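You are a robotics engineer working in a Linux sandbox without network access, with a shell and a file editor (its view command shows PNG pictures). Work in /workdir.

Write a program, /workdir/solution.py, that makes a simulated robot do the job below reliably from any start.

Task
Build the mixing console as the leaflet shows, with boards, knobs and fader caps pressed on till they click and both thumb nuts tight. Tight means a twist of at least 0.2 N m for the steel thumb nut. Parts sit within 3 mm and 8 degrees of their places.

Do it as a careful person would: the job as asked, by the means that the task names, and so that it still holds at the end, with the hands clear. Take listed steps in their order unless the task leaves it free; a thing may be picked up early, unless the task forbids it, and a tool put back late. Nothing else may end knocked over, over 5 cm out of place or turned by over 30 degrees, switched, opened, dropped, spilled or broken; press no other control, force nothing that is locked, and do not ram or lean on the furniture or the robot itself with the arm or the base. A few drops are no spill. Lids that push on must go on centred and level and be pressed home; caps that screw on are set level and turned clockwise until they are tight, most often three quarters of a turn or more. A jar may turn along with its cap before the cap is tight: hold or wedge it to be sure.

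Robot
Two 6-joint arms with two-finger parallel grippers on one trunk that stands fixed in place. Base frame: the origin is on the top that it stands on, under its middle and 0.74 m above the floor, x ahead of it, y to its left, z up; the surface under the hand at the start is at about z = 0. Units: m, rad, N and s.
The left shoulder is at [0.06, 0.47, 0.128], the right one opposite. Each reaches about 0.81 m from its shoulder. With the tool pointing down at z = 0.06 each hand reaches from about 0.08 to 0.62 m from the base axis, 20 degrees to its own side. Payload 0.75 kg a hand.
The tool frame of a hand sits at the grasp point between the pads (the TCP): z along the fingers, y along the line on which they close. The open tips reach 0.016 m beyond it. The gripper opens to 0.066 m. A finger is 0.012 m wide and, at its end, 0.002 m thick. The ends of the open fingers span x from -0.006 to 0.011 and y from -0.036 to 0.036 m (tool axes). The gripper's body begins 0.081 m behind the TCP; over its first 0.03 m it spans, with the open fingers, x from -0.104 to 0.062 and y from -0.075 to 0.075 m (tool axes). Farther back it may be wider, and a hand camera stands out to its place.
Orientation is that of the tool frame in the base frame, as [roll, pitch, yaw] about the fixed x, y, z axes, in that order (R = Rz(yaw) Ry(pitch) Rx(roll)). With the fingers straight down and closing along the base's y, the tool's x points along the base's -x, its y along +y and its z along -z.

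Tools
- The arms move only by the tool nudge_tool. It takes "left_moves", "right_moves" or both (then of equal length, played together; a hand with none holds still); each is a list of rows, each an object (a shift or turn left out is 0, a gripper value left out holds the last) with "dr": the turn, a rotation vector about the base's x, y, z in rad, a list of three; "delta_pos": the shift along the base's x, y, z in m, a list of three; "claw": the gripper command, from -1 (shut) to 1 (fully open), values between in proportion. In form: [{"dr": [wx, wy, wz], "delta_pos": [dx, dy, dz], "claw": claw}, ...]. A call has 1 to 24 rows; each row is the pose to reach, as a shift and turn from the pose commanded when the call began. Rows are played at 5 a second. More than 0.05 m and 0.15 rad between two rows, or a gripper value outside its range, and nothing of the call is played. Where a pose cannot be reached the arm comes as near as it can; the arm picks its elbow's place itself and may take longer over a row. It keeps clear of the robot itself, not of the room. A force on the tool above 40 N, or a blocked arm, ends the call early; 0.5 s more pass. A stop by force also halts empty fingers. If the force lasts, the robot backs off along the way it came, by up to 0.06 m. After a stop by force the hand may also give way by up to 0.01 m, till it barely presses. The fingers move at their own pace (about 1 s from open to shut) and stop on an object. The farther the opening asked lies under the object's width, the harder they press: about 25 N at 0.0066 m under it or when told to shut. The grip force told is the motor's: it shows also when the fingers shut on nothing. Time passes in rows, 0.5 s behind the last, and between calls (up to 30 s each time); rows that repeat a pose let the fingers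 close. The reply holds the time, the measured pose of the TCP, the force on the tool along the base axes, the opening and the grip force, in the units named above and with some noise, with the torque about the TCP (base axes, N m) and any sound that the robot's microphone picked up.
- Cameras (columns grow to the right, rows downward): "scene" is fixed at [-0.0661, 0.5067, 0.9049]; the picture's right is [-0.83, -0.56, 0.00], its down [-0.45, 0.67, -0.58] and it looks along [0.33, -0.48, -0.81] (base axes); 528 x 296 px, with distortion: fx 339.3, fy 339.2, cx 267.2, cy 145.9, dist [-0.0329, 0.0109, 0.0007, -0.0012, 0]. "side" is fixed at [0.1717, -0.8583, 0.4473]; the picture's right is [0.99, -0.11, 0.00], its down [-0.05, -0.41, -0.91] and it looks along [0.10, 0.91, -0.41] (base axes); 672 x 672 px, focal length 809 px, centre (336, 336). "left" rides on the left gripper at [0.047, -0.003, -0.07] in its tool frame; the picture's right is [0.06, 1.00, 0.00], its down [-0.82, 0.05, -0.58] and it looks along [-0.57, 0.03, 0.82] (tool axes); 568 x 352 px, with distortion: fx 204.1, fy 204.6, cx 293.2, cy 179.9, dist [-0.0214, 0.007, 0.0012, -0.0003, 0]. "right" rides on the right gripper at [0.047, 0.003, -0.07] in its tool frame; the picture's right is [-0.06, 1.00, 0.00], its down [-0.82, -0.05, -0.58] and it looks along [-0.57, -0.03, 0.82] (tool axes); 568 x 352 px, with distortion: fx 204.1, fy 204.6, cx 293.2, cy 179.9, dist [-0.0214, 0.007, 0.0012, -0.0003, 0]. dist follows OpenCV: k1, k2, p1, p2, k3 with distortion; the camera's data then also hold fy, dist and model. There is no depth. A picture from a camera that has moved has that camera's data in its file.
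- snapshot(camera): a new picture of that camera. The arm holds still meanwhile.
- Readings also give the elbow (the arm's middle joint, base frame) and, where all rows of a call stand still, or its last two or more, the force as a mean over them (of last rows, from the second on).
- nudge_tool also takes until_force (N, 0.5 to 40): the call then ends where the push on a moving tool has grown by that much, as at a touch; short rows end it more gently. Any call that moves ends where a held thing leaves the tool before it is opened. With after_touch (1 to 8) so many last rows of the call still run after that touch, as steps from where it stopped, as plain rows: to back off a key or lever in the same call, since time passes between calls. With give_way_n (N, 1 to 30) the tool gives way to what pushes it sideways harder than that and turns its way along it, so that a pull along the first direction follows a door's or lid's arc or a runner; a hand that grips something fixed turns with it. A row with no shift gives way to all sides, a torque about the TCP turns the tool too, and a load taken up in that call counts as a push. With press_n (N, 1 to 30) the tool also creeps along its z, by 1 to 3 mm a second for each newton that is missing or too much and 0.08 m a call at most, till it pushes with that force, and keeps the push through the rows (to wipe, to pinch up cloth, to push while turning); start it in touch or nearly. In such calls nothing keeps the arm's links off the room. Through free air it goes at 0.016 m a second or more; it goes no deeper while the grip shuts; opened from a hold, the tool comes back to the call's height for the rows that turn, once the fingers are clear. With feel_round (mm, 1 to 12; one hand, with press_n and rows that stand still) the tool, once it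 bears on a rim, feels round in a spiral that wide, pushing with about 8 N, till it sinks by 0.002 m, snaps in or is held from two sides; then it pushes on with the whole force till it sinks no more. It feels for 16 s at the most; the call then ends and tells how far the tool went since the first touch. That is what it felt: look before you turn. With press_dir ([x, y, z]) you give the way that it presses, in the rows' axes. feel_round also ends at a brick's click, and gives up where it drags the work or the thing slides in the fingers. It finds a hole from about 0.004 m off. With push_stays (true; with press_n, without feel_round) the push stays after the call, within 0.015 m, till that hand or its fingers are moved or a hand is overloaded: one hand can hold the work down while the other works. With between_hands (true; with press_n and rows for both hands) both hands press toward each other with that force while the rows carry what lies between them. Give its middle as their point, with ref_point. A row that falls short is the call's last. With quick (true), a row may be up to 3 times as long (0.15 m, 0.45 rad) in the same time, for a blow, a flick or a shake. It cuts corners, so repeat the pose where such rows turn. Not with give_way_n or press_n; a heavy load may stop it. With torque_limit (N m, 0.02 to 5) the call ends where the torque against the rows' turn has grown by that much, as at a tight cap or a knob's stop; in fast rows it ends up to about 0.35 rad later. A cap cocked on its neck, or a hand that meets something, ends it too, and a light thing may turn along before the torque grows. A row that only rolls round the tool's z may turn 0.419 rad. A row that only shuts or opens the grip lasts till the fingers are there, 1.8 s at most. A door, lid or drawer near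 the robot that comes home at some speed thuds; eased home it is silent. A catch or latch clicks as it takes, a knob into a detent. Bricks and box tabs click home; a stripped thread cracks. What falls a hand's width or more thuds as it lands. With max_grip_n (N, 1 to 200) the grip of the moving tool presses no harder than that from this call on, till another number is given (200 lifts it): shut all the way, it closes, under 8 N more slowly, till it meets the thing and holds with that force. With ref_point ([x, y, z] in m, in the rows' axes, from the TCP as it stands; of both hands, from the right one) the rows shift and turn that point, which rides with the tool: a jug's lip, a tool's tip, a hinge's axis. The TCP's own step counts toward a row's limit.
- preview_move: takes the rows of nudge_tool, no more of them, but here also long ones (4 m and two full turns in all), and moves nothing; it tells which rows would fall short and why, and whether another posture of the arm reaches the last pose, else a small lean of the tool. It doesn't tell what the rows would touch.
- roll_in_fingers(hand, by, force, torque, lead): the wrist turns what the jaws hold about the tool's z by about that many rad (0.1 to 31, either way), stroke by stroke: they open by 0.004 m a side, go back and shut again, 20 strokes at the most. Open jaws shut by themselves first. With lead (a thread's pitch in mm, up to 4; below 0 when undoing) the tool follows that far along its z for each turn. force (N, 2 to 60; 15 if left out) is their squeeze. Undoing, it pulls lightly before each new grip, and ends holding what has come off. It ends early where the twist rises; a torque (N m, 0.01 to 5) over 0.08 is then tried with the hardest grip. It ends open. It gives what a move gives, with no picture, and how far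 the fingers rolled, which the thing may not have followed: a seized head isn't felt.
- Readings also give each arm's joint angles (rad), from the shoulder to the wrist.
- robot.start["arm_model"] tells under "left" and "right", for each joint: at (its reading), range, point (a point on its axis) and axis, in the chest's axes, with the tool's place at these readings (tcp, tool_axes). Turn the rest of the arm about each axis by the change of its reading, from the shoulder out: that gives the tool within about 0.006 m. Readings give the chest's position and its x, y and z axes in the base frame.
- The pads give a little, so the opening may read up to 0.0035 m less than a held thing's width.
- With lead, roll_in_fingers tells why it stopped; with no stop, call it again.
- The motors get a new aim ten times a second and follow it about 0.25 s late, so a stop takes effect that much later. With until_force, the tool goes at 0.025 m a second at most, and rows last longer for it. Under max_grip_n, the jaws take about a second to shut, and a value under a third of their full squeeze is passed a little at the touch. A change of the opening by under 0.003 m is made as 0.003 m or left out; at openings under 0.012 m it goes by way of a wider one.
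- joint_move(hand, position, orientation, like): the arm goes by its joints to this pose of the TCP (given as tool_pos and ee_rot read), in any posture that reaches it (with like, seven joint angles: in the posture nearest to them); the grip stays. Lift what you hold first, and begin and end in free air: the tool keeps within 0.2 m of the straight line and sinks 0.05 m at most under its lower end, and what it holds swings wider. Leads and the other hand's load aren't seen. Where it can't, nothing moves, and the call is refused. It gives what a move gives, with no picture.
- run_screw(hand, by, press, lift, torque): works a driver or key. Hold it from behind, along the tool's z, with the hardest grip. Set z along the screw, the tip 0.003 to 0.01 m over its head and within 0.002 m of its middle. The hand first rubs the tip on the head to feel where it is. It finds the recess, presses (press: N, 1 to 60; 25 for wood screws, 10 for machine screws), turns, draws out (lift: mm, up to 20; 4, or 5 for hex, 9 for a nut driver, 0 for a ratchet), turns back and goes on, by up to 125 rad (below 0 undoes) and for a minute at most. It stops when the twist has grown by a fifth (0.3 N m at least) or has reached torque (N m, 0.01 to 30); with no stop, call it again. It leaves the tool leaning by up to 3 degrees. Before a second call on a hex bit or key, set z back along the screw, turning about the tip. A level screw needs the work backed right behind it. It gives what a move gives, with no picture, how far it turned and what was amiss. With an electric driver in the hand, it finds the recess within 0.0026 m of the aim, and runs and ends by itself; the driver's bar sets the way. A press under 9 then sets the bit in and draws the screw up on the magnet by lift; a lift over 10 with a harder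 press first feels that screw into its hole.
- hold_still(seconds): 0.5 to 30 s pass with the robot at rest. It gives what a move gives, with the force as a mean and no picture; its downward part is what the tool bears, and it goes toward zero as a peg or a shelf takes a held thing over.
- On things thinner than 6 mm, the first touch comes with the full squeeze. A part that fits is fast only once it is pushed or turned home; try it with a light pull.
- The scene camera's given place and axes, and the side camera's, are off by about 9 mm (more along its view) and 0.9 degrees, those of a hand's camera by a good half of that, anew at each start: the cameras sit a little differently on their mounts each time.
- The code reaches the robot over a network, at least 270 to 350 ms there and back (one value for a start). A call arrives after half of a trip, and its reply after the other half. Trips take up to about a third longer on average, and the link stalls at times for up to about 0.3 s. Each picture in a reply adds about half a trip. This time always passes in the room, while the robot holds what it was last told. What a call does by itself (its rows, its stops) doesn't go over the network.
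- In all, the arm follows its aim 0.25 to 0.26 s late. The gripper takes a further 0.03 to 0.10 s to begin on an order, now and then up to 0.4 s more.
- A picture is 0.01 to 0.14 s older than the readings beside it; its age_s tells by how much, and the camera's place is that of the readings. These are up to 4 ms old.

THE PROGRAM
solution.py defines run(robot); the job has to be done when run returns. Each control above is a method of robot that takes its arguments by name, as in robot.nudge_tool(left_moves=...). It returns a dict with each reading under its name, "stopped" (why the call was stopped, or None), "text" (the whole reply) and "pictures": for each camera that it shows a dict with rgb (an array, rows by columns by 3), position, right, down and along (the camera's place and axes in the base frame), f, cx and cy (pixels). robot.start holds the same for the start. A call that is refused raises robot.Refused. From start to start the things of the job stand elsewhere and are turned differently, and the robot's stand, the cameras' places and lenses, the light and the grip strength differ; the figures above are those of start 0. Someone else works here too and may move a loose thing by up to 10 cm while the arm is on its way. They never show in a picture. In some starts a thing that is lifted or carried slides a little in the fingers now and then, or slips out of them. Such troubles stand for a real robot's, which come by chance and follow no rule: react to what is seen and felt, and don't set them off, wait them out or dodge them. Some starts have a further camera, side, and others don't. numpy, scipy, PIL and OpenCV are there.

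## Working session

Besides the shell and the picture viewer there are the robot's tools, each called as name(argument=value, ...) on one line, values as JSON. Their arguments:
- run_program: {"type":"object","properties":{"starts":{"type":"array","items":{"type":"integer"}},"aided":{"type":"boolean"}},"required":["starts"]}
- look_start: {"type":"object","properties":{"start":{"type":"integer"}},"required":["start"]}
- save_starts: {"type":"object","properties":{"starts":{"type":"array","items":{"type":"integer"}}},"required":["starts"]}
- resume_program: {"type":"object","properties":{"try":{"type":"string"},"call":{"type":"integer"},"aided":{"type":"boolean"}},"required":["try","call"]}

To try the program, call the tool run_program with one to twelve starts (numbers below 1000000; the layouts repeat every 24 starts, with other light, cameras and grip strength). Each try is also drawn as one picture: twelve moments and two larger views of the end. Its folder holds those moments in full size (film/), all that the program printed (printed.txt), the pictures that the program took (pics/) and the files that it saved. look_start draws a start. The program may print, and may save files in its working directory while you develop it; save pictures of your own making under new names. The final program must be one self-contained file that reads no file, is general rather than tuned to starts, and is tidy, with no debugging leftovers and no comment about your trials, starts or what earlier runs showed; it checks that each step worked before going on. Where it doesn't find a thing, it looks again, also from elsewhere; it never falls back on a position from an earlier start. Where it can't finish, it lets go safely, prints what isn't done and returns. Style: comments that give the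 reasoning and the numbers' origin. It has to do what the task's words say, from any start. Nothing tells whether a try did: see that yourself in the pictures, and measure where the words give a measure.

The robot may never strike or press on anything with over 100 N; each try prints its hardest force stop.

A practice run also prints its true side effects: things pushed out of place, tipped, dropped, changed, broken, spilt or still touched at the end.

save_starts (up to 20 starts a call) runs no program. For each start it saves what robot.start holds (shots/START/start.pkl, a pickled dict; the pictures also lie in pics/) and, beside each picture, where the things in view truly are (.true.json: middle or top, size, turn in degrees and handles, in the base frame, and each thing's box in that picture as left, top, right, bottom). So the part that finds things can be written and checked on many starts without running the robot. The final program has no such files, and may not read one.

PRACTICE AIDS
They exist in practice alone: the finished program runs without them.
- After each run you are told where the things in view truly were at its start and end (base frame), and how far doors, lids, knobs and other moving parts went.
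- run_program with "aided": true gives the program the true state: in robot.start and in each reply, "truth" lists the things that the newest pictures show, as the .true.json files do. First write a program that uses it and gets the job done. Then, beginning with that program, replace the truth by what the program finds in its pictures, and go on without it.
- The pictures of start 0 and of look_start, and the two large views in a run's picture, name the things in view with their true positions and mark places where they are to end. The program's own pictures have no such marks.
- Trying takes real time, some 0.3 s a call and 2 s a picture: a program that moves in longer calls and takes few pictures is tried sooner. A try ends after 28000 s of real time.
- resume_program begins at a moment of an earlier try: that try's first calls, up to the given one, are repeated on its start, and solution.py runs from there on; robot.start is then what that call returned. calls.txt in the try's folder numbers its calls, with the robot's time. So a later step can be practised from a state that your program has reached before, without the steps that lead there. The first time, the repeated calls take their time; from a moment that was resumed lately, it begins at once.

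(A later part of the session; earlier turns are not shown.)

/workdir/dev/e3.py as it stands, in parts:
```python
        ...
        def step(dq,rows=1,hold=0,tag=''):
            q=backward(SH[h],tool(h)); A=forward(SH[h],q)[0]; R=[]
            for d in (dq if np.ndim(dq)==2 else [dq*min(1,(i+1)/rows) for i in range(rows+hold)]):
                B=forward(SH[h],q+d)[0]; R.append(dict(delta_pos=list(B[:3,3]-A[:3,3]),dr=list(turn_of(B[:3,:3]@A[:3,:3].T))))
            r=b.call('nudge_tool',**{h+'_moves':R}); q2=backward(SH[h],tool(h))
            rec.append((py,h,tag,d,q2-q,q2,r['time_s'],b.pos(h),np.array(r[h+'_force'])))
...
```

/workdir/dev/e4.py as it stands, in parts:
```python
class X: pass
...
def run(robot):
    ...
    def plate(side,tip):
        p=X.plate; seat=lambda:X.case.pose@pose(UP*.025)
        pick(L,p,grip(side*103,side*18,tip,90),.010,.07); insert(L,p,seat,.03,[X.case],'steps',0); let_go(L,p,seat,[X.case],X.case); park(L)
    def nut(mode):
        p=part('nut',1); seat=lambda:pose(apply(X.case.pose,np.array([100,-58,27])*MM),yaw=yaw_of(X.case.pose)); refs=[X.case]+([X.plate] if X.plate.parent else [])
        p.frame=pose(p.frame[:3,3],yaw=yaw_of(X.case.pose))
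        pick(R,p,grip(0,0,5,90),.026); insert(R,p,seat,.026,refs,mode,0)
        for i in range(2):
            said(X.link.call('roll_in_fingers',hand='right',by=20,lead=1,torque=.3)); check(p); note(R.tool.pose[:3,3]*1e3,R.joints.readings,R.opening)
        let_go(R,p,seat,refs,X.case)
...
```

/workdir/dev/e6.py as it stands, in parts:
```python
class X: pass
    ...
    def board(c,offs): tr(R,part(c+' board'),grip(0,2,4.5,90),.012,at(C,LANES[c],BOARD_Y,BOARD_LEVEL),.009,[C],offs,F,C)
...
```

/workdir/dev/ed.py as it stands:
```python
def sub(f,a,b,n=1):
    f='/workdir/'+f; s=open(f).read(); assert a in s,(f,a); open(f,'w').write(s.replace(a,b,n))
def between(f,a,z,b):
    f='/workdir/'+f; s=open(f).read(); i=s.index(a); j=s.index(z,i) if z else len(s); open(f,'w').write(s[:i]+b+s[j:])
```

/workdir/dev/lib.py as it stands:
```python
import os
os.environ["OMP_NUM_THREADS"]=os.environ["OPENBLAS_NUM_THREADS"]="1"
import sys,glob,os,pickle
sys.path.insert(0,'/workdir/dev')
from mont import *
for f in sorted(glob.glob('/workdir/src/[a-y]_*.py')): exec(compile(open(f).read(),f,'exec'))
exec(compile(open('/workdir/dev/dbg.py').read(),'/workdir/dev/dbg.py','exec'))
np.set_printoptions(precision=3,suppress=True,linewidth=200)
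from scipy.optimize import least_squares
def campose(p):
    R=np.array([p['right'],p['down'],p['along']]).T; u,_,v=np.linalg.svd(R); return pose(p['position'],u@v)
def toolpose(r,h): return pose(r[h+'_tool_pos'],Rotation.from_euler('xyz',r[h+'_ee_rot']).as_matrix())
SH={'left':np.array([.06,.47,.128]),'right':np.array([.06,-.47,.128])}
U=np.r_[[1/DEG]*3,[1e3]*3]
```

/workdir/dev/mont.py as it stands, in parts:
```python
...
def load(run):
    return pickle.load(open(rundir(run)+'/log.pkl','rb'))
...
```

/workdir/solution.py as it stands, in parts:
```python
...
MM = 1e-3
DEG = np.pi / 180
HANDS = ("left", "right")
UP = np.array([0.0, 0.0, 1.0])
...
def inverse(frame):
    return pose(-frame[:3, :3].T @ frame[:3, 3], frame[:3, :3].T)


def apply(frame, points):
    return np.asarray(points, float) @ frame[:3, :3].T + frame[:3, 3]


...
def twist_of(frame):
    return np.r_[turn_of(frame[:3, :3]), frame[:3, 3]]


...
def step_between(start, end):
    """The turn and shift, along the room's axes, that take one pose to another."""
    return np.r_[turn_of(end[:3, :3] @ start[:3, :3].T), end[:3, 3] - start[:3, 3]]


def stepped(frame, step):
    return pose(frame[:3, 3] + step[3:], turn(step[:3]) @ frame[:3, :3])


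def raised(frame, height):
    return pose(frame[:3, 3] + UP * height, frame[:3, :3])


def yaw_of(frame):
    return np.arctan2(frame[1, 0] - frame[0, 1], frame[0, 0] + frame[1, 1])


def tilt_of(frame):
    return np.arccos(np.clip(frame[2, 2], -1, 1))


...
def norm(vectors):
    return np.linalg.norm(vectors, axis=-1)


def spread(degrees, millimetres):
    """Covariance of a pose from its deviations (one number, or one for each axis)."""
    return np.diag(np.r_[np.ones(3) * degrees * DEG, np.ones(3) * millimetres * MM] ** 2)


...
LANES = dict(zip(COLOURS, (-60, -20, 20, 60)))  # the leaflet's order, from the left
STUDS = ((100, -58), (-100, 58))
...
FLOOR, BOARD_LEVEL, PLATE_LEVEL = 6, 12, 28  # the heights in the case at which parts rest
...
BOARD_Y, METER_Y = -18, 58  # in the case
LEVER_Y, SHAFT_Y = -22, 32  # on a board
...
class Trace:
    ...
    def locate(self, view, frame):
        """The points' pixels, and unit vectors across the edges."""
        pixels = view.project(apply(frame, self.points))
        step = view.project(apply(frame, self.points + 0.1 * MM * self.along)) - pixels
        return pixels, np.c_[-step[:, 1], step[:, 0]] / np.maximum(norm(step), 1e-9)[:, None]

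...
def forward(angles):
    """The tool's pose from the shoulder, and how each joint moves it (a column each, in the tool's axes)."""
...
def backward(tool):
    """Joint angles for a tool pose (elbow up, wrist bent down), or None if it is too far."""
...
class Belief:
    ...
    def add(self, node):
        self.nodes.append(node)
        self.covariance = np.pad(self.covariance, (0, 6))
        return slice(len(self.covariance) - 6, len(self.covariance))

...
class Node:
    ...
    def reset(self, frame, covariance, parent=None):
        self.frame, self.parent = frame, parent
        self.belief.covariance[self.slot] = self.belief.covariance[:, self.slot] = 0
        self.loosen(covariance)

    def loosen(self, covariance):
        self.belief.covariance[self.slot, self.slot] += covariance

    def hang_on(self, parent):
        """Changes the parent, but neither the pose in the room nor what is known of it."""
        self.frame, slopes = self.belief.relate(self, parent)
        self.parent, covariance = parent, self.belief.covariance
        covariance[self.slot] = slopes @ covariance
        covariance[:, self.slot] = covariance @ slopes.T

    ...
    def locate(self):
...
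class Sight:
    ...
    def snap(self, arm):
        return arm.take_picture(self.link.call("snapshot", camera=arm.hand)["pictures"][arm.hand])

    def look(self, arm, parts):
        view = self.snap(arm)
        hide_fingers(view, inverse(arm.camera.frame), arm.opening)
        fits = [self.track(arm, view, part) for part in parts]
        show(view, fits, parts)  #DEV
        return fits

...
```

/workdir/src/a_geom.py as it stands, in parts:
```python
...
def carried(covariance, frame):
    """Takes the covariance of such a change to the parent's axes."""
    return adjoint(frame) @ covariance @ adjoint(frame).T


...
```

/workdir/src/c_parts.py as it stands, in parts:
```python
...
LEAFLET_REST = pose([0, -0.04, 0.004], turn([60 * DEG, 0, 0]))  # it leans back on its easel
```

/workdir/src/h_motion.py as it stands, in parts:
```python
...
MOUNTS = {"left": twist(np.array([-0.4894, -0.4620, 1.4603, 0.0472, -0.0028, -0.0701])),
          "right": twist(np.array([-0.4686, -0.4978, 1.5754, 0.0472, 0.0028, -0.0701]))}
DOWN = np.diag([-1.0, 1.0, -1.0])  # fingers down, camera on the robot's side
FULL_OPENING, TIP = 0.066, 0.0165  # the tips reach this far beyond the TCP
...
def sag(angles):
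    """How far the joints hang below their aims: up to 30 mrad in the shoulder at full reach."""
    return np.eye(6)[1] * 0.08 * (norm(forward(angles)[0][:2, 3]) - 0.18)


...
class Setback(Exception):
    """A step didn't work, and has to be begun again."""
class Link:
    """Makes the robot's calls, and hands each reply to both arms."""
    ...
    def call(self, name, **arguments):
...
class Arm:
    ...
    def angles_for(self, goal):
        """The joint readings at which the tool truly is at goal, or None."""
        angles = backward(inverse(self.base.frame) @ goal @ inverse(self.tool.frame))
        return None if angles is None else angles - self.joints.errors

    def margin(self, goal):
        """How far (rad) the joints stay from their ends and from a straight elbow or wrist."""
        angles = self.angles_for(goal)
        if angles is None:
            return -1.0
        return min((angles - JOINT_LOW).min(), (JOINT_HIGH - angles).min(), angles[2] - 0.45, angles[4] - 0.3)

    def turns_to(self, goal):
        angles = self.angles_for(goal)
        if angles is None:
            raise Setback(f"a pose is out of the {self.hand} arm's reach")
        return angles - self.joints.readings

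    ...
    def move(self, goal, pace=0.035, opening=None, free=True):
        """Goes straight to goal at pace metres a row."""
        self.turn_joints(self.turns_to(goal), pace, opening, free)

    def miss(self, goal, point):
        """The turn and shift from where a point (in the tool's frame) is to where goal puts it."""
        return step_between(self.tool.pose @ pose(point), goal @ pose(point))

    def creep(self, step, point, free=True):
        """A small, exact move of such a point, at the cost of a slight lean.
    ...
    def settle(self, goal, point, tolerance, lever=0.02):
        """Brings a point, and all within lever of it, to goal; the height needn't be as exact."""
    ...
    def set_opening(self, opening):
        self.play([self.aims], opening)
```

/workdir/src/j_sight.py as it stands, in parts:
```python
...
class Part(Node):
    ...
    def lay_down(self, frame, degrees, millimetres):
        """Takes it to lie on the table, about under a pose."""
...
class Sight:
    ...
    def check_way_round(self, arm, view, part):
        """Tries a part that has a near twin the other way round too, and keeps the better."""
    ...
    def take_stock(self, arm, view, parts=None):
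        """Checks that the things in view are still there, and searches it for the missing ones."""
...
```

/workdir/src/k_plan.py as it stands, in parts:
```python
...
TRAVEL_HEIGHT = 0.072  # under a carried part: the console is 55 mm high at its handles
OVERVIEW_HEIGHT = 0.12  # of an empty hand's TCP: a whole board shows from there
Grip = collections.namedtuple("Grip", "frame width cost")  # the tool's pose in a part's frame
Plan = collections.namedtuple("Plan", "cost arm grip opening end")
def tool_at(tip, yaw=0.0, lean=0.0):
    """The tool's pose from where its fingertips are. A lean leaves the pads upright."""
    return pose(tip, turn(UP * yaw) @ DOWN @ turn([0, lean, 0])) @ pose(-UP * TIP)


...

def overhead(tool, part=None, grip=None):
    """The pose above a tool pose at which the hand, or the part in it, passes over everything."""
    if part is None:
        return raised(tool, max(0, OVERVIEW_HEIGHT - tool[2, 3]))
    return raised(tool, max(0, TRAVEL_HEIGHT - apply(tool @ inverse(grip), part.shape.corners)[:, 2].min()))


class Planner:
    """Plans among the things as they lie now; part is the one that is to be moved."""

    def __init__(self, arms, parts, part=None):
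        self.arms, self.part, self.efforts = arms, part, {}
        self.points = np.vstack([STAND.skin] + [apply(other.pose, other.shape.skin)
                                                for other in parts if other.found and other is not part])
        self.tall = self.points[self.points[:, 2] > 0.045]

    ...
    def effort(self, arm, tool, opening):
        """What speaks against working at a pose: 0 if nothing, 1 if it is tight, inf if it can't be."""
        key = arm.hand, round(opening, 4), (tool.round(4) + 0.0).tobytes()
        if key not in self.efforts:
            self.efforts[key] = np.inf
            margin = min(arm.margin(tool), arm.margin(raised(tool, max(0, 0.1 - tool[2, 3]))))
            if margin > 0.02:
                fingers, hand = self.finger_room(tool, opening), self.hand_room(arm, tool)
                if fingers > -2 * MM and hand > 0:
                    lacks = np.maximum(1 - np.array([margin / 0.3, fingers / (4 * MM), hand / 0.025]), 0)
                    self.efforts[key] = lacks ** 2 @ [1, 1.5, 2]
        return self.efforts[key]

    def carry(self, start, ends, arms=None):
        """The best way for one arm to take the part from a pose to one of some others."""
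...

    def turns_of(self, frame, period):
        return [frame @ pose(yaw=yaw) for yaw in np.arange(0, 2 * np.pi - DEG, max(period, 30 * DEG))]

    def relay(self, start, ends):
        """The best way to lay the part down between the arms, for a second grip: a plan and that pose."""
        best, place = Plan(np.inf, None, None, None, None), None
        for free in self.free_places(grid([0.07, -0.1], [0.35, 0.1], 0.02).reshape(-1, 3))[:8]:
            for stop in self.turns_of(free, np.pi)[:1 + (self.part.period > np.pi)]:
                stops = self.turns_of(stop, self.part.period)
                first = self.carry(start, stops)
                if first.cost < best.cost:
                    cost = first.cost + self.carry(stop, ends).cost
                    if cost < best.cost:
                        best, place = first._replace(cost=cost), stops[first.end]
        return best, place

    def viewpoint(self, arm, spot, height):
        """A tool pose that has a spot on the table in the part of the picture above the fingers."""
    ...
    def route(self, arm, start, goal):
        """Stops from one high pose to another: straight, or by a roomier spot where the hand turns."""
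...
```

```bash
cd /workdir/dev; python3 - <<'E'
from ed import *
sub('src/h_motion.py','    def turns_to','''    def within_reach(self, goal):
        """The goal, or a pose a little nearer to the shoulder if the arm would be too straight."""
        for share in np.arange(0, 0.2, 0.005):
            nearer = pose(goal[:3, 3] + share * (self.shoulder - goal[:3, 3]) * [1, 1, 0], goal[:3, :3])
            if self.margin(nearer) > 0:
                return nearer
        return goal

    def turns_to''')
sub('src/k_plan.py','arm.margin(raised(tool, max(0, 0.1 - tool[2, 3])))','arm.margin(raised(tool, APPROACH))')
sub('src/k_plan.py','Grip = coll','APPROACH = 0.03  # the last of the way to a grip or a seat is straight down\nGrip = coll')
between('src/k_plan.py','def overhead','class Planner','''def overhead(arm, tool):
    """The pose above a tool pose at which the hand, or the part in it, passes over everything."""
    lack = OVERVIEW_HEIGHT - tool[2, 3]
    if arm.held:
        lack = TRAVEL_HEIGHT - apply(tool @ arm.held.frame, arm.held.shape.corners)[:, 2].min()
    return arm.within_reach(raised(tool, max(0, lack)))


def turns_of(frame, period):
    """The poses in which a thing of some period looks as it does in frame."""
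    return [frame @ pose(yaw=yaw) for yaw in np.arange(0, 2 * np.pi - DEG, max(period, 30 * DEG))]


''')
between('src/k_plan.py','    def turns_of','    def relay','')
sub('src/k_plan.py','self.turns_of','turns_of',9)
E
cat > ../src/l_work.py <<'E'


# ---------------------------------------------------------------------------
# Looking round, picking up and putting down. One arm works at a time.
# ---------------------------------------------------------------------------

# Spots that cover the table within the arms' reach: a picture from 0.27 m
# shows a strip 0.17 m deep and 0.6 m wide.
SPOTS = np.array([[x, y, 0] for y in (-0.25, 0.25) for x in (0.47, 0.34, 0.21, 0.08, -0.05)])


class Worker:
    def __init__(self, robot):
        self.link, belief = Link(robot), Belief()
        self.arms = [Arm(self.link, belief, hand) for hand in HANDS]
        self.sight = Sight(self.link, belief)
        self.parts, self.parked = self.sight.parts, set()
        self.case, self.leaflet, self.plate = self.parts[:3]

    def planner(self, part=None):
        return Planner(self.arms, self.parts, part)

    # Getting about

    def fly(self, arm, goal, opening):
        start = overhead(arm, arm.tool.pose)
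        if start[2, 3] > arm.tool.pose[2, 3] + 8 * MM:
            arm.move(start, 0.02)
        for stop in self.planner(arm.held).route(arm, start, overhead(arm, goal)):
            arm.move(stop, opening=None if arm.held else opening)

    def park(self, arm):
        if arm not in self.parked:
            self.fly(arm, tool_at(arm.shoulder * [1, 0.8, 0] + [0.2, 0, 0.23]), FULL_OPENING)
            self.parked.add(arm)

    def travel(self, arm, goal, opening=FULL_OPENING):
        """Takes the other arm out of the way, and this one to above a pose."""
        for other in self.arms:
            if other is not arm:
                self.park(other)
        self.parked.discard(arm)
        self.fly(arm, goal, opening)

    # Looking round

    def search(self, wanted, near=None, heights=(0.27, 0.22, 0.33), only=None):
        """Looks from spot after spot, each round from other places, till the wanted things are found."""
        for number, height in enumerate(heights):
            spots = SPOTS * [1, (1, 1.5, 0.5)[number], 1] + [0.045 * number, 0, 0]
            for spot in spots if near is None else spots[np.argsort(norm(spots - near))]:
                if all(part.found for part in wanted):
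                    return True
                arm = min(self.arms, key=lambda arm: norm(arm.shoulder - spot))
                tool = self.planner().viewpoint(arm, spot, height)
                note("SEARCH", spot * 100, height, tool is not None, [p.name for p in wanted if not p.found])  #DEV
                if tool is not None:
                    self.travel(arm, tool)
                    self.sight.take_stock(arm, self.sight.snap(arm), only)
        return all(part.found for part in wanted)

    def survey(self):
        for arm in self.arms:
            self.sight.take_stock(arm, self.sight.snap(arm, calibrate=True), [self.case])
        # Till the leaflet is found the hands stay higher than it is, or over the case.
        if not self.search([self.case], np.array([0.3, 0, 0]), (0.37, 0.37, 0.37), [self.case]):
            raise Setback("the case wasn't found")
        # Seen with the hand turned two ways, the case tells each arm's errors.
        for arm in sorted(self.arms, key=lambda arm: norm(arm.tool.pose[:3, 3] - self.case.place)):
            side = np.sign(arm.shoulder[1])
            for yaw, opening in ((0, 0.04), (-1.2 * side, FULL_OPENING)):
                self.travel(arm, tool_at(self.case.place + [0.02, 0.07 * side, 0.14], yaw), opening)
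                self.sight.take_stock(arm, self.sight.snap(arm, calibrate=True), [self.case])
        self.search([self.leaflet], apply(self.case.pose, [0.01, 0.2, 0]), (0.37,), [self.case, self.leaflet])
        self.search(self.parts[2:])

    def inspect(self, arm, part):
        """Checks from above that a loose part is still there, and how it and its neighbours lie."""
        view = self.sight.snap(arm)
        self.sight.take_stock(arm, view)
        if not part.found:
            raise Setback(f"the {part.name} is no longer there")
        self.sight.check_way_round(arm, view, part)

    # Handling

    def plan_for(self, part, ends):
        """A plan to take a part to one of the ends, or else to a stop on the table: then that too."""
        planner = self.planner(part)
        plan, stop = planner.carry(part.pose, ends), None
        if plan.cost > 1.5:
            first, place = planner.relay(part.pose, ends)
            if first.cost + 1 < plan.cost:
                plan, stop = first, place
        if plan.arm is None:
            raise Setback(f"no arm can take the {part.name} to its place")
        note("PLAN", part.name, plan.cost, plan.arm.hand, "open", plan.opening * 1e3, "grip", plan.grip.cost, "margin", plan.arm.margin(part.pose @ plan.grip.frame), plan.arm.margin((ends[plan.end] if stop is None else stop) @ plan.grip.frame), None if stop is None else stop[:2, 3] * 1e3)  #DEV
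        return plan, stop

    def go_over(self, part, ends):
        """Brings a hand over a part, planning anew as long as the part isn't as it was thought to lie."""
        for _ in range(4):
            plan, stop = self.plan_for(part, ends)
            before = part.pose
            self.travel(plan.arm, before @ plan.grip.frame)
            self.inspect(plan.arm, part)
            moved = step_between(before, part.pose)
            if norm(moved[3:]) < 0.012 and norm(moved[:3]) < 20 * DEG:
                return plan, stop
        raise Setback(f"the {part.name} doesn't stay in one place")

    def pick(self, part, plan):
        arm, grip = plan.arm, plan.grip
        arm.move(raised(part.pose @ grip.frame, APPROACH), 0.02, plan.opening)
        if not self.sight.look(arm, [part])[part]:
            part.found = False
            raise Setback(f"the {part.name} isn't under the hand")
        arm.move(raised(part.pose @ grip.frame, 5 * MM), 0.006)
        arm.settle(part.pose @ grip.frame, UP * TIP, MM)
        arm.set_opening(0)
        note("  shut", arm.opening * 1e3); check(part, "shut")  #DEV
        if not -4 * MM < arm.opening - grip.width < 2 * MM:  # the pads give a little
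            arm.set_opening(plan.opening)
            raise Setback(f"the fingers didn't get the {part.name}")
        part.hang_on(arm.tool)
        arm.held, part.grip, part.source = part, grip, part.pose
        # The pads centre it as they shut. Later it can only slide and pivot between them.
        pads = inverse(part.frame) @ pose(UP * TIP)
        part.loosen(carried(spread([6, 4, 2] if part is self.plate else [1, 1.5, 2], [0.5, 1, 0.4]), pads))
        part.leeway = carried(spread([3 if part is self.plate else 0.7, 5, 0.7], [3, 0.2, 3]), pads)
        arm.move(raised(arm.tool.pose, APPROACH), 0.008)
        self.check_hold(arm, self.sight.look(arm, [part]))

    def check_hold(self, arm, seen):
        part = arm.held
        note("  inhand", twist_of(part.frame @ part.grip.frame) * U, arm.opening * 1e3); check(part, "held")  #DEV
        if arm.opening < 0.5 * part.grip.width or seen[part] is False:
            raise Setback(f"the {part.name} isn't in the fingers as it should be")

    def release(self, arm):
        """Lets go without any push left, and rises straight up."""
        arm.bear(0, UP * TIP)
        arm.held = None
        arm.set_opening(arm.opening + 9 * MM)
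        arm.move(arm.within_reach(raised(arm.tool.pose, APPROACH)), 0.008)

    def put_down(self, arm, place):
        part = arm.held
        note("PUT DOWN", part.name, place[:2, 3] * 1e3)  #DEV
        self.travel(arm, place @ inverse(part.frame))
        self.sight.look(arm, [self.case, part])
        goal = place @ inverse(part.frame)
        arm.move(raised(goal, 0.012), 0.015)
        arm.move(raised(goal, -2.5 * MM), 0.004, free=False)  # a little beyond, to be sure of touch
        part.lay_down(part.pose, 3, 2)
        self.release(arm)

    def recover(self):
        """Gets both hands empty after a setback."""
        for arm in self.arms:
            part = arm.held
            if part and arm.opening > 0.5 * part.grip.width:
                self.put_down(arm, part.source)
            elif part:
                part.lay_down(part.pose, 3, 2)
                arm.held, part.found = None, False
E
cat > ../src/m_job.py <<'E'


# ---------------------------------------------------------------------------
# Building the console.
# ---------------------------------------------------------------------------

# How far above its seat a part meets the frame, pins, stud, shaft or lever that guide it.
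ENTRIES = {"meter": 5.7 * MM, "board": 9 * MM, "plate": 20 * MM, "nut": 12 * MM, "knob": 12 * MM, "cap": 10 * MM}
# Pushes (N) that are tried in turn till a part clicks.
PUSHES = {"board": (14, 20, 26), "knob": (16, 20, 25), "cap": (10, 15, 22)}
NUT_LEVEL = 36  # a nut drops this far down its stud before the thread takes it
# Where else (mm) a part is offered when it lands on top of its guide.
PECKS = [(0, 0), (1, 0), (-1, 0), (0, 1), (0, -1), (2, 0), (-2, 0), (1, 1), (-1, -1), (1, -1), (-1, 1), (0, 2), (0, -2)]


class Seat:
    """Where a part belongs: a place (mm) in the frame of the case or of a board."""

    def __init__(self, name, kind, base, place, colour=None):
        self.name, self.kind, self.colour, self.base = name, kind, colour, base
        self.frame, self.entry = pose(np.array(place) * MM), ENTRIES[kind]
        self.part, self.fast, self.done = None, False, False

    @property
    def pose(self):
        return self.base.pose @ self.frame

    def offset(self, part):
        return twist_of(inverse(self.pose) @ part.pose)


class Builder(Worker):
    def __init__(self, robot):
        super().__init__(robot)
        case, boards = self.case, [part for part in self.parts if part.kind == "board"]
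        # In the leaflet's order.
        self.seats = [Seat("meter", "meter", case, (0, METER_Y, FLOOR))]
        self.seats += [Seat(f"{colour} board", "board", case, (x, BOARD_Y, BOARD_LEVEL), colour)
                       for colour, x in LANES.items()]
        self.seats.append(Seat("faceplate", "plate", case, (0, 0, PLATE_LEVEL)))
        self.seats += [Seat(f"{where} thumb nut", "nut", case, (*stud, NUT_LEVEL))
                       for where, stud in zip(("front", "rear"), STUDS)]
        self.seats += [Seat(f"{board.colour} board's knob", "knob", board, (0, SHAFT_Y, 20)) for board in boards]
        self.seats += [Seat(f"{board.colour} fader cap", "cap", board, (0, LEVER_Y, 20), board.colour) for board in boards]

    @property
    def console(self):
        """The parts by which the console is tracked."""
        return [self.plate, self.case] if self.plate.parent is self.case else [self.case]

    def fetch(self, seat):
        """Gets a part for a seat into a hand that can put it there, and returns that arm."""
        parts = [part for part in self.parts if part.loose and (part.kind, part.colour) == (seat.kind, seat.colour)]
        part = min(parts, key=lambda part: (not part.found, norm(part.place - seat.pose[:3, 3])))
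        if not self.search([part], part.place):
            raise Setback(f"the {part.name} wasn't found")
        for _ in range(3):
            frames = turns_of(seat.frame, part.period)
            plan, stop = self.go_over(part, [seat.base.pose @ frame for frame in frames])
            self.pick(part, plan)
            if stop is None:
                seat.frame = frames[plan.end]
                return plan.arm
            self.put_down(plan.arm, stop)
        raise Setback(f"the {part.name} can't be brought within reach of its place")

    def look_at_seat(self, arm):
        seen = self.sight.look(arm, self.console + [arm.held])
        self.check_hold(arm, seen)
        if not any(seen[part] for part in self.console):
            raise Setback("the console isn't where it was")

    def insert(self, arm, seat):
        """Offers the held part to its guide with a light touch, at places a little apart, till it sinks."""
        part = arm.held

        def goal(height, shift=(0, 0)):
            tool = raised(seat.pose, height) @ inverse(part.frame)
            return stepped(tool, np.r_[0, 0, 0, tool[:2, :2] @ shift * MM, 0])

        self.travel(arm, goal(0))
        self.look_at_seat(arm)
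        arm.move(goal(seat.entry + 0.012), 0.01)
        self.look_at_seat(arm)
        for shift in PECKS:
            point = part.frame[:3, 3]
            arm.settle(goal(seat.entry + 4 * MM, shift), point, 0.35 * MM, part.shape.radius * (part.period > DEG))
            arm.creep(arm.miss(goal(seat.entry - 7 * MM, shift), point), point, free=False)
            note("  PECK", shift, seat.offset(part) * U, arm.force)  #DEV
            sunk = max(seat.entry - 4 * MM, seat.entry / 2)
            if seat.offset(part)[5] < sunk:
                self.look_at_seat(arm)
                note("  sunk?", seat.offset(part) * U)  #DEV
                if seat.offset(part)[5] < sunk and tilt_of(part.pose) < 6 * DEG:
                    return
            arm.creep(np.r_[0, 0, 0, 0, 0, seat.entry + 4 * MM - seat.offset(part)[5]], point, free=False)
            self.look_at_seat(arm)
            if tilt_of(part.pose) > 2 * DEG:
                arm.move(goal(seat.entry + 0.01), 0.005)
        raise Setback(f"the {part.name} doesn't go in")

    def lower(self, arm, seat):
        """Slides the held part down its guide as far as it goes freely."""
        part = arm.held
        for _ in range(4):
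            height = seat.offset(part)[5]
            if height < 2 * MM:
                return
            arm.move(raised(arm.tool.pose, -min(height + MM, 7 * MM)), 0.0025, free=False)
            note("  lower", seat.offset(part) * U, arm.force)  #DEV
            if seat.offset(part)[5] > height - MM:
                return

    def press(self, arm, point, forces):
        """Presses harder and harder till a click is heard."""
        for force in forces:
            if not self.link.clicks:
                arm.bear(force, point)
                note("  press", force, arm.force, arm.tool.pose[:3, 3] * 1e3, self.link.clicks)  #DEV
        return self.link.clicks > 0

    def put_in(self, seat):
        arm = self.fetch(seat)
        part, self.link.clicks = arm.held, 0
        self.insert(arm, seat)
        self.lower(arm, seat)
        # From here on the part stays in the console, whatever happens to the grip.
        seat.part, point, part.leeway, arm.held = part, part.frame[:3, 3], spread([3, 3, 1], [1.5, 1.5, 4]), None
        part.reset(seat.frame, spread(0.3, 0.3), seat.base)
        try:
            self.press(arm, point, PUSHES.get(part.kind, ()))
        finally:
            self.release(arm)
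        seat.fast = self.link.clicks > 0 and part.kind in PUSHES
        self.check_seat(arm, seat)

    def check_seat(self, arm, seat):
        part = seat.part
        self.travel(arm, arm.tool.pose)
        seen = self.sight.look(arm, [other for other in self.console if other is not part] + [part])
        note("SEATED", seat.name, seen[part], seat.fast, seat.offset(part) * U); check(part, "seated")  #DEV
        if not seen[part] and not seat.fast:
            part.lay_down(part.pose, 3, 2)
            seat.part, part.found = None, False
            raise Setback(f"the {part.name} isn't in its place")

    def hand_over(self, seat, tip, opening):
        """Brings the handier arm upright over a point (mm) of a seat. Returns it, and the tool's pose there."""
        planner, frames = self.planner(seat.part), [tool_at(np.array(tip) * MM, yaw * DEG) for yaw in range(0, 360, 30)]

        def cost(option):
            arm, tool = option[0], seat.pose @ option[1]
            effort = planner.effort(arm, tool, opening)
            return effort if effort == np.inf else effort + 0.05 * abs(arm.angles_for(tool)[5]) + 0.1 * (arm in self.parked)

        arm, frame = min(itertools.product(self.arms, frames), key=cost)
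        self.travel(arm, seat.pose @ frame)
        self.sight.look(arm, self.console)
        arm.move(raised(seat.pose @ frame, APPROACH), 0.015, opening)
        self.sight.look(arm, self.console)
        return arm, frame

    def press_on_top(self, seat):
        """Presses with the shut fingertips, which can't slide as a grip can."""
        tip = {"board": (0, 6, 12.6), "knob": (0, 0, 17), "cap": (0, 0, 12.5)}[seat.kind]
        arm, frame = self.hand_over(seat, tip, 0)
        self.link.clicks = 0
        arm.move(raised(seat.pose @ frame, 0.014), 0.005)
        arm.settle(raised(seat.pose @ frame, 0.008), UP * TIP, 0.7 * MM)
        arm.creep(arm.miss(seat.pose @ frame, UP * TIP), UP * TIP, free=False)
        seat.fast = self.press(arm, UP * TIP, (15, 22, 28, 33))
        arm.bear(0, UP * TIP)
        self.check_seat(arm, seat)

    def tighten(self, seat):
        arm, frame = self.hand_over(seat, (0, 0, 2), 0.036)
        arm.move(raised(seat.pose @ frame, 5 * MM), 0.006)
        arm.settle(seat.pose @ frame, UP * TIP, 0.4 * MM)
        save_state(self, "tighten")  #DEV
        for _ in range(4):
            reply = self.link.call("roll_in_fingers", hand=arm.hand, by=31, torque=0.35, lead=1)
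            arm.aims = arm.joints.readings + arm.bias
            said(reply); note("  rolled", arm.miss(seat.pose @ frame, UP * TIP) * U, arm.joints.readings)  #DEV
            self.sight.look(arm, self.console); check(seat.part); check(self.case)
            if "twist" in reply["text"] or "tight" in reply["text"]:
                break
        arm.move(raised(arm.tool.pose, APPROACH), 0.008)
        seat.frame = raised(seat.frame, -6 * MM)
        seat.part.reset(seat.frame, spread(0.3, 0.3), seat.base)
        seat.fast = True
        self.check_seat(arm, seat)

    def fill(self, seat):
        if seat.part is None:
            self.put_in(seat)
        if not seat.fast and seat.kind in PUSHES:
            self.press_on_top(seat)
        if not seat.fast and seat.kind == "nut":
            save_state(self, "nut on")  #DEV
            self.tighten(seat)
        seat.done = True

    def persist(self, step, *arguments):
        """Tries a step again after each setback, some times at most."""
        for _ in range(6):
            try:
                self.recover()
                step(*arguments)
                return True
            except Setback as setback:
                note("SETBACK", setback); save_state(self, "setback")  #DEV
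                print(f"Setback: {setback}.")
        return False

    def build(self):
        if self.case.found or self.persist(self.survey):
            for seat in self.seats:
                if not seat.done: note("SEAT", seat.name); save_state(self, seat.name)  #DEV
                # The parts under the faceplate have to be in before it goes on, and it before the rest.
                if not seat.done and not self.persist(self.fill, seat) and seat.kind in ("meter", "board", "plate"):
                    break
        for arm in self.arms:
            self.persist(self.park, arm)
        missing = [seat.name for seat in self.seats if not seat.done]
        print(f"Not done: {', '.join(missing)}." if missing else "The console is built.")


def run(robot):
    Builder(robot).build()
E
cat > dbg.py <<'E'


# ---- development helpers ----
import os, pickle, time, traceback, io, sys, json, types
np.set_printoptions(precision=1, suppress=True, linewidth=220)
cv2.setNumThreads(1)
U = np.r_[[1 / DEG] * 3, [1e3] * 3]
class DBG: n = 0; truth = None; t = 0; fits = []; cands = []; moves = []; stop_at = None
def note(*a):
    print(f"[{DBG.n} {DBG.t:.0f}s]", *[round(float(x), 2) if isinstance(x, (float, np.floating)) else x for x in a], file=open("notes.txt", "a"))
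def show(view, sc=2):
    im = cv2.resize(view.rgb, None, fx=sc, fy=sc, interpolation=cv2.INTER_CUBIC)
    for p, f in DBG.fits:
        if not hasattr(f, 'dev'): continue
        px, ac = f.dev['edges'].locate(view, f.frame)
        for p, m in zip(px, f.dev['matched']): cv2.circle(im, tuple(int(v) for v in np.rint(((p + .5) * sc - .5) * 8)), 7, (0, 255, 255) if m else (255, 0, 255), -1, cv2.LINE_AA, 3)
    os.makedirs('ov', exist_ok=True); cv2.imwrite(f'ov/{DBG.n}.jpg', im[..., ::-1])
    note('  look', *[f"{p.name} {f.share:.2f}/{f.count} {norm(f.moved[3:]) * 1e3:.1f};" for p, f in DBG.fits if f.count])
    if DBG.cands: note('  cands', *[f"{n} {s:.2f}/{sh:.2f}/{c} {at * 100};" for n, s, sh, c, at in DBG.cands])
    DBG.fits, DBG.cands = [], []
class Spy:
    def __init__(s, robot): s.r = robot; s.start = robot.start; s.Refused = robot.Refused; DBG.truth = robot.start.get('truth')
    def __getattr__(s, name):
        def f(**k):
            r = getattr(s.r, name)(**k); DBG.n += 1; DBG.t = r.get('time_s', DBG.t)
            if r.get('truth'): DBG.truth = r['truth']
            with open('log.pk', 'ab') as o: pickle.dump((DBG.n, name, k, r), o)
            return r
        return f
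def kind_of(n):
    for k, v in (('case', 'case'), ('face', 'plate'), ('board', 'board'), ('meter', 'meter'), ('cap', 'cap'), ('knob', 'knob'), ('nut', 'nut')):
        if k in n: return v, (n.split()[0] if v in ('board', 'cap') else None)
def true_pose(t):
    T = pose([t['centre'][0], t['centre'][1], t['foot_top_z'][0]], yaw=t['yaw'] * DEG)
    return T @ pose([0, -.0015, 0]) if 'case' in t['name'] else T
def check(part, tag=''):
    if not DBG.truth: return
    c = apply(part.pose, part.shape.centre + ([0, .0015, 0] if part.kind == 'case' else 0))
    T = [t for t in DBG.truth if kind_of(t['name']) == (part.kind, part.colour)]
    if not T: return
    t = min(T, key=lambda t: norm(t['centre'] - c))
    note('  CHECK', tag, part.name, 'est', c * 1e3, 'true-est', (t['centre'] - c) * 1e3, 'yaw', yaw_of(part.pose) / DEG, t['yaw'], 'tilt', tilt_of(part.pose) / DEG, t['tilt'])
def said(r):
    keys = ('time_s', 'left_', 'right_', 'chest', 'left joints', 'right joints')
    note('  SAID', r['stopped'], '|', ' / '.join(l for l in r['text'].split('\n') if l and not l.startswith(keys))[:600], {k: v for k, v in r.items() if not k.startswith(keys) and k not in ('text', 'pictures', 'truth', 'stopped')})
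def trail(a, r):
    if r['stopped'] or r.get('heard') or 'short' in r['text']: said(r)
class Pk(pickle.Pickler):
    def persistent_id(s, o):
        if type(o) is Spy: return 'robot'
        if isinstance(o, type) and globals().get(o.__name__) is o and o is not Rotation: return o.__name__
class Stop(BaseException): pass
def save_state(job, tag):
    os.makedirs('st', exist_ok=True)
    with open(f'st/{DBG.n}.pk', 'wb') as f: Pk(f).dump(job)
    open('/workdir/states.txt', 'a').write(json.dumps([DBG.t, DBG.last, os.getcwd(), DBG.n, tag]) + '\n')
    pickle.dump(DBG.moves, open('moves.pk', 'wb'))
    if tag == DBG.stop_at: raise Stop()
def load_state(path, robot):
    class Un(pickle.Unpickler):
        def persistent_load(s, i): return robot if i == 'robot' else globals()[i]
    return Un(open(path, 'rb')).load()
def run(robot):
    robot = Spy(robot); DBG.last = None; cfg = json.load(open('/workdir/cfg.json')); DBG.stop_at = cfg.get('stop_at')
    pickle.dump(robot.start, open('start.pk', 'wb'))
    try:
        if robot.start.get('time_s', 1) > 0.5:
            job = load_state(cfg['state'], robot); DBG.n = int(os.path.basename(cfg['state'])[:-3]); exec(cfg.get('fix', ''), dict(globals(), job=job))
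        else: job = Builder(robot)
        if hasattr(robot.r, 'mock'): robot.r.mock(job, globals())
        job.build()
    except Stop: pass
    except Exception: note('CRASH', traceback.format_exc()); print('CRASH', traceback.format_exc()[-300:])
    note('END cpu', time.process_time()); pickle.dump(DBG.moves, open('moves.pk', 'wb'))
E
cat > ../mk <<'E'
#!/bin/bash
# dev build; optional JSON config
cd /workdir; (echo 'import os; os.environ["OMP_NUM_THREADS"] = os.environ["OPENBLAS_NUM_THREADS"] = "1"'; cat src/[a-y]_*.py dev/dbg.py) > solution.py; echo "${1:-{\}}" > cfg.json; python3 -m py_compile solution.py
E
chmod +x ../mk
cat > mock.py <<'E'
# perfect perception and no physics: checks flow and planner
import sys,runpy,os,json,time
from lib import *
class R:
    class Refused(Exception): pass
    def __init__(s,n):
        s.start=pickle.load(open(f'/workdir/shots/{n}/start.pkl','rb')); s.T={h:toolpose(s.start,h) for h in HANDS}; s.op={h:.066 for h in HANDS}; s.n=int(n)
        s.things=json.load(open(f'/workdir/shots/{n}/pics/000_scene.true.json'))['things']
        for h in HANDS: q=backward(pose(-SH[h])@s.T[h]); s.T[h]=pose(SH[h])@forward(q-sag(q))[0]
    def mock(s,job,G):
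        s.job=job; S=job.sight; s.G=G
        for t in s.things:
            p=[p for p in S.parts if (p.kind,p.colour)==kind_of(t['name']) and not p.found][0]; p.lay_down(true_pose(t),1,1)
        ks=[p for p in S.parts if p.kind=='knob']; ks[3].lay_down(ks[2].pose@pose([0,0,0]),1,1); ks[3].frame[1,3]+=.045
        if s.n%24==23: job.leaflet.lay_down(pose([-.10,-.09,0],yaw=88*DEG)@LEAFLET_REST,1,1)
        else: job.leaflet.lay_down(pose([max(.44,max(p.place[0] for p in S.parts if -.25<p.place[1]<.19)+.035)+.04,-.03,0],yaw=-90*DEG)@LEAFLET_REST,1,1)
        C=G['Sight']; C.check_mount=lambda *a:None; C.track=lambda *a:True; C.check_way_round=lambda *a:None; C.take_stock=lambda *a:None; G['show']=lambda *a:None; G['save_state']=lambda *a:None
        pk=G['Worker'].pick
        def pick(w,part,plan): s.width=plan.grip.width; pk(w,part,plan)
        G['Worker'].pick=pick
        br=G['Arm'].bear
        def bear(a,f,*k): br(a,f,*k); job.link.clicks+=f>(26 if s.n==0 else 17)
        G['Arm'].bear=bear
        job.persist(job.survey)
    def snapshot(s,camera):
        p=dict(s.start['pictures'][camera]); C=s.read(camera)@MOUNTS[camera]; p.update(position=C[:3,3],right=C[:3,0],down=C[:3,1],along=C[:3,2],rgb=p['rgb'][:8,:8])
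        return dict(pictures={camera:p},stopped=None,text='')
    def read(s,h):
        q=backward(pose(-SH[h])@s.T[h]); return pose(SH[h])@forward(q+sag(q+sag(q)))[0]
    def roll_in_fingers(s,**k): return dict(s.nudge_tool(),text='twist')
    def nudge_tool(s,**k):
        r=dict(s.start); r['stopped']=None; r['pictures']={}; r['text']=''; del r['arm_model']
        for h in HANDS:
            if h+'_moves' in k:
                m=k[h+'_moves']; assert 1<=len(m)<=24,len(m); json.dumps(k); Ts=[s.T[h]]+[stepped(s.T[h],np.r_[x['dr'],x['delta_pos']]) for x in m]
                for a,b in zip(Ts,Ts[1:]):
                    st=step_between(a,b); assert norm(st[3:])<=.05 and norm(st[:3])<=(.419 if norm(st[3:])<1e-3 else .15),st
                s.T[h]=Ts[-1]; s.start['time_s']+=len(m)*.2+.9
                for x in m:
                    if 'claw' in x: s.op[h]=(x['claw']+1)*.033 or s.width
            T=s.read(h); r[h+'_tool_pos']=T[:3,3]; r[h+'_ee_rot']=Rotation.from_matrix(T[:3,:3]).as_euler('xyz'); r[h+'_opening']=s.op[h]; r[h+'_ft_torque']=[0,0,.4]
        return r
for n in sys.argv[1:]:
    os.system(f'rm -rf /tmp/m_start{n}; mkdir /tmp/m_start{n}'); os.chdir(f'/tmp/m_start{n}'); t=time.process_time(); print(n,end=' '); runpy.run_path('/workdir/solution.py')['run'](R(n))
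    N=open('notes.txt').read(); print('   ',N.split('\n')[-2].split(']')[0],'cpu',round(time.process_time()-t),'relays',[''.join(w[0] for w in l.split('DOWN')[1].split('[')[0].split()) for l in N.split('\n') if 'PUT DOWN' in l],'routes',N.count('route'),flush=True)
E
../mk; python3 mock.py 0 7
```

```text
0 The console is built.
    [668 1191s cpu 18 relays ['rb', 'n'] routes 0
7 The console is built.
    [450 752s cpu 10 relays [] routes 0
```

```bash
cd /workdir/dev; (python3 mock.py 1 2 3 4 5 6 8 9 10 11 12 >/tmp/a.txt 2>&1 & python3 mock.py 13 14 15 16 17 18 19 20 21 22 23 >/tmp/b.txt 2>&1; wait); cat /tmp/a.txt /tmp/b.txt | uniq | tr '\n' ' ' | sed 's/The console is built. *//g; s/routes \([0-9]*\)/rt \1\n/g'; grep PLAN /tmp/m_start*/notes.txt | sed 's/.tmp.m_start//; s/.notes.txt.*PLAN//' | awk '{for(i=2;i<=NF;i++) if($i=="left"||$i=="right"){ if($(i-1)>1.3) print; break}}' | head -40; grep route /tmp/m_start*/notes.txt | sed 's/.tmp.m_start//; s/.notes.txt//' | head
```

```text
1 [451 752s cpu 10 relays [] rt 0
 2 [452 758s cpu 11 relays [] rt 1
 3 [452 756s cpu 11 relays [] rt 0
 4 [493 845s cpu 15 relays ['rb', 'n'] rt 2
 5 [489 832s cpu 16 relays ['rb', 'n'] rt 0
 6 [477 813s cpu 17 relays ['n'] rt 2
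 8 [451 758s cpu 11 relays [] rt 1
 9 [489 833s cpu 15 relays ['rb', 'n'] rt 0
 10 [451 759s cpu 10 relays [] rt 0
 11 [449 746s cpu 10 relays [] rt 0
 12 [470 794s cpu 15 relays ['n'] rt 0
 13 [451 758s cpu 11 relays [] rt 0
 14 [450 751s cpu 11 relays [] rt 0
 15 [451 762s cpu 11 relays [] rt 0
 16 [452 758s cpu 11 relays [] rt 1
 17 [452 759s cpu 11 relays [] rt 0
 18 [449 746s cpu 11 relays [] rt 0
 19 [488 833s cpu 15 relays ['rb', 'n'] rt 0
 20 [480 829s cpu 16 relays ['n'] rt 4
 21 [454 768s cpu 10 relays [] rt 0
 22 [452 762s cpu 11 relays [] rt 1
 23 [454 766s cpu 12 relays [] rt 1
 15 nut 1.41 right open 38.2 grip 0.54 margin 0.3 0.16 None
16:[297 486s]   route 23.01 14.0 3
2:[323 529s]   route 20.28 14.0 3
20:[280 465s]   route 7.89 3.89 3
20:[292 489s]   route 1.68 -2.32 3
20:[310 521s]   route 15.63 14.0 3
20:[323 547s]   route 16.6 14.0 3
22:[323 532s]   route 17.44 14.0 3
23:[209 346s]   route 25.0 14.0 3
4:[353 599s]   route 32.34 14.0 3
4:[365 621s]   route 14.19 14.0 3
```

run_program(starts=[2,5,0], aided=true)

```text
start 2: the program ran to its end; ended at 0 s after 0 calls; force stops 0; side effects: none; picture: runs/013_start2/film.png
truly, at the start (base frame, m): console case middle [0.24, 0.031, 0.024], turned -97.0 degrees; needle meter middle [0.353, -0.343, 0.011], turned -75.0 degrees; faceplate middle [0.244, 0.364, 0.014], turned -93.0 degrees; red channel board middle [0.254, -0.221, 0.016], turned -91.0 degrees; yellow channel board middle [0.201, -0.153, 0.016], turned -87.0 degrees; green channel board middle [0.25, -0.273, 0.016], turned -90.0 degrees; blue channel board middle [0.236, -0.372, 0.016], turned -63.0 degrees; steel thumb nut middle [0.383, -0.085, 0.007], turned -90.0 degrees; steel thumb nut middle [0.386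, -0.267, 0.007], turned -89.0 degrees; red fader cap middle [0.344, -0.195, 0.007], turned -98.0 degrees; console knob middle [0.397, 0.24, 0.009], turned -81.0 degrees; yellow fader cap middle [0.391, -0.228, 0.007], turned -104.0 degrees; console knob middle [0.481, 0.28, 0.009], turned -69.0 degrees; green fader cap middle [0.34, -0.141, 0.007], turned -126.0 degrees; console knob middle [0.352, 0.207, 0.009], turned -75.0 degrees; blue fader cap middle [0.339, -0.266, 0.007], turned -113.0 degrees
truly, at the end (base frame, m): console case middle [0.24, 0.031, 0.024], turned -97.0 degrees; needle meter middle [0.353, -0.343, 0.011], turned -75.0 degrees; faceplate middle [0.244, 0.364, 0.014], turned -93.0 degrees; red channel board middle [0.254, -0.221, 0.016], turned -91.0 degrees; yellow channel board middle [0.201, -0.153, 0.016], turned -87.0 degrees; green channel board middle [0.25, -0.273, 0.016], turned -90.0 degrees; blue channel board middle [0.236, -0.372, 0.016], turned -63.0 degrees; steel thumb nut middle [0.383, -0.085, 0.007], turned -90.0 degrees; steel thumb nut middle [0.386, -0.267, 0.007], turned -89.0 degrees; red fader cap middle [0.344, -0.195, 0.007], turned -98.0 degrees; console knob middle [0.397, 0.24, 0.009], turned -81.0 degrees; yellow fader cap middle [0.391, -0.228, 0.007], turned -104.0 degrees; console knob middle [0.481, 0.28, 0.009], turned -69.0 degrees; green fader cap middle [0.34, -0.141, 0.007], turned -126.0 degrees; console knob middle [0.352, 0.207, 0.009], turned -75.0 degrees; blue fader cap middle [0.339, -0.266, 0.007], turned -113.0 degrees
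CRASH Traceback (most recent call last):
  File "solution.py", line 1896, in run
    if hasattr(robot.r, 'mock'): robot.r.mock(job, globals())
                                 ~~~~~~~~~~~~^^^^^^^^^^^^^^^^
TypeError: Robot.__getattr__.<locals>.call() takes 0 positional arguments but 2 were given

start 5: the program ran to its end; ended at 0 s after 0 calls; force stops 0; side effects: none; picture: runs/013_start5/film.png
truly, at the start (base frame, m): console case middle [0.29, 0.045, 0.024], turned -92.0 degrees; needle meter middle [0.419, -0.321, 0.011], turned -112.0 degrees; faceplate middle [0.252, 0.343, 0.014], turned -95.0 degrees; red channel board middle [0.234, -0.212, 0.016], turned -97.0 degrees; yellow channel board middle [0.229, -0.148, 0.016], turned -88.0 degrees; green channel board middle [0.215, -0.278, 0.016], turned -81.0 degrees; blue channel board middle [0.259, -0.354, 0.016], turned -75.0 degrees; steel thumb nut middle [0.408, -0.154, 0.007], turned -89.0 degrees; steel thumb nut middle [0.463, -0.179, 0.007], turned -66.0 degrees; red fader cap middle [0.321, -0.17, 0.007], turned -107.0 degrees; console knob middle [0.413, 0.151, 0.009], turned -89.0 degrees; yellow fader cap middle [0.464, -0.24, 0.007], turned -89.0 degrees; console knob middle [0.439, 0.366, 0.009], turned -78.0 degrees; green fader cap middle [0.371, -0.114, 0.007], turned -87.0 degrees; console knob middle [0.399, 0.212, 0.009], turned -85.0 degrees; blue fader cap middle [0.371, -0.257, 0.007], turned -121.0 degrees
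truly, at the end (base frame, m): console case middle [0.29, 0.045, 0.024], turned -92.0 degrees; needle meter middle [0.419, -0.321, 0.011], turned -112.0 degrees; faceplate middle [0.252, 0.343, 0.014], turned -95.0 degrees; red channel board middle [0.234, -0.212, 0.016], turned -97.0 degrees; yellow channel board middle [0.229, -0.148, 0.016], turned -88.0 degrees; green channel board middle [0.215, -0.278, 0.016], turned -81.0 degrees; blue channel board middle [0.259, -0.354, 0.016], turned -75.0 degrees; steel thumb nut middle [0.408, -0.154, 0.007], turned -89.0 degrees; steel thumb nut middle [0.463, -0.179, 0.007], turned -66.0 degrees; red fader cap middle [0.321, -0.17, 0.007], turned -107.0 degrees; console knob middle [0.413, 0.151, 0.009], turned -89.0 degrees; yellow fader cap middle [0.464, -0.24, 0.007], turned -89.0 degrees; console knob middle [0.439, 0.366, 0.009], turned -78.0 degrees; green fader cap middle [0.371, -0.114, 0.007], turned -87.0 degrees; console knob middle [0.399, 0.212, 0.009], turned -85.0 degrees; blue fader cap middle [0.371, -0.257, 0.007], turned -121.0 degrees
CRASH Traceback (most recent call last):
  File "solution.py", line 1896, in run
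    if hasattr(robot.r, 'mock'): robot.r.mock(job, globals())
                                 ~~~~~~~~~~~~^^^^^^^^^^^^^^^^
TypeError: Robot.__getattr__.<locals>.call() takes 0 positional arguments but 2 were given

start 0: the program ran to its end; ended at 0 s after 0 calls; force stops 0; side effects: none; picture: runs/013_start0/film.png
truly, at the start (base frame, m): console case middle [0.295, 0.031, 0.024], turned -97.0 degrees; needle meter middle [0.39, -0.338, 0.011], turned -68.0 degrees; faceplate middle [0.261, 0.339, 0.014], turned -94.0 degrees; red channel board middle [0.18, -0.215, 0.016], turned -94.0 degrees; yellow channel board middle [0.26, -0.153, 0.016], turned -86.0 degrees; green channel board middle [0.251, -0.271, 0.016], turned -92.0 degrees; blue channel board middle [0.287, -0.371, 0.016], turned -57.0 degrees; steel thumb nut middle [0.454, -0.157, 0.007], turned -115.0 degrees; steel thumb nut middle [0.424, -0.269, 0.007], turned -77.0 degrees; red fader cap middle [0.393, -0.194, 0.007], turned -95.0 degrees; console knob middle [0.42, 0.183, 0.009], turned -91.0 degrees; yellow fader cap middle [0.445, -0.208, 0.007], turned -75.0 degrees; console knob middle [0.416, 0.376, 0.009], turned -76.0 degrees; green fader cap middle [0.438, -0.075, 0.007], turned -92.0 degrees; console knob middle [0.417, 0.224, 0.009], turned -103.0 degrees; blue fader cap middle [0.371, -0.157, 0.007], turned -106.0 degrees
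truly, at the end (base frame, m): console case middle [0.295, 0.031, 0.024], turned -97.0 degrees; needle meter middle [0.39, -0.338, 0.011], turned -68.0 degrees; faceplate middle [0.261, 0.339, 0.014], turned -94.0 degrees; red channel board middle [0.18, -0.215, 0.016], turned -94.0 degrees; yellow channel board middle [0.26, -0.153, 0.016], turned -86.0 degrees; green channel board middle [0.251, -0.271, 0.016], turned -92.0 degrees; blue channel board middle [0.287, -0.371, 0.016], turned -57.0 degrees; steel thumb nut middle [0.454, -0.157, 0.007], turned -115.0 degrees; steel thumb nut middle [0.424, -0.269, 0.007], turned -77.0 degrees; red fader cap middle [0.393, -0.194, 0.007], turned -95.0 degrees; console knob middle [0.42, 0.183, 0.009], turned -91.0 degrees; yellow fader cap middle [0.445, -0.208, 0.007], turned -75.0 degrees; console knob middle [0.416, 0.376, 0.009], turned -76.0 degrees; green fader cap middle [0.438, -0.075, 0.007], turned -92.0 degrees; console knob middle [0.417, 0.224, 0.009], turned -103.0 degrees; blue fader cap middle [0.371, -0.157, 0.007], turned -106.0 degrees
CRASH Traceback (most recent call last):
  File "solution.py", line 1896, in run
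    if hasattr(robot.r, 'mock'): robot.r.mock(job, globals())
                                 ~~~~~~~~~~~~^^^^^^^^^^^^^^^^
TypeError: Robot.__getattr__.<locals>.call() takes 0 positional arguments but 2 were given
```

```bash
cd /workdir; sed -i "s/hasattr(robot.r, 'mock')/hasattr(type(robot.r), 'mock')/" dev/dbg.py; ./mk; wc -l src/*
```

```text
  102 src/a_geom.py
  113 src/b_shape.py
   88 src/c_parts.py
  220 src/d_view.py
   45 src/e_fingers.py
   38 src/f_arm.py
  123 src/g_belief.py
  216 src/h_motion.py
  134 src/i_spot.py
  174 src/j_sight.py
  177 src/k_plan.py
  166 src/l_work.py
  229 src/m_job.py
 1825 total
```

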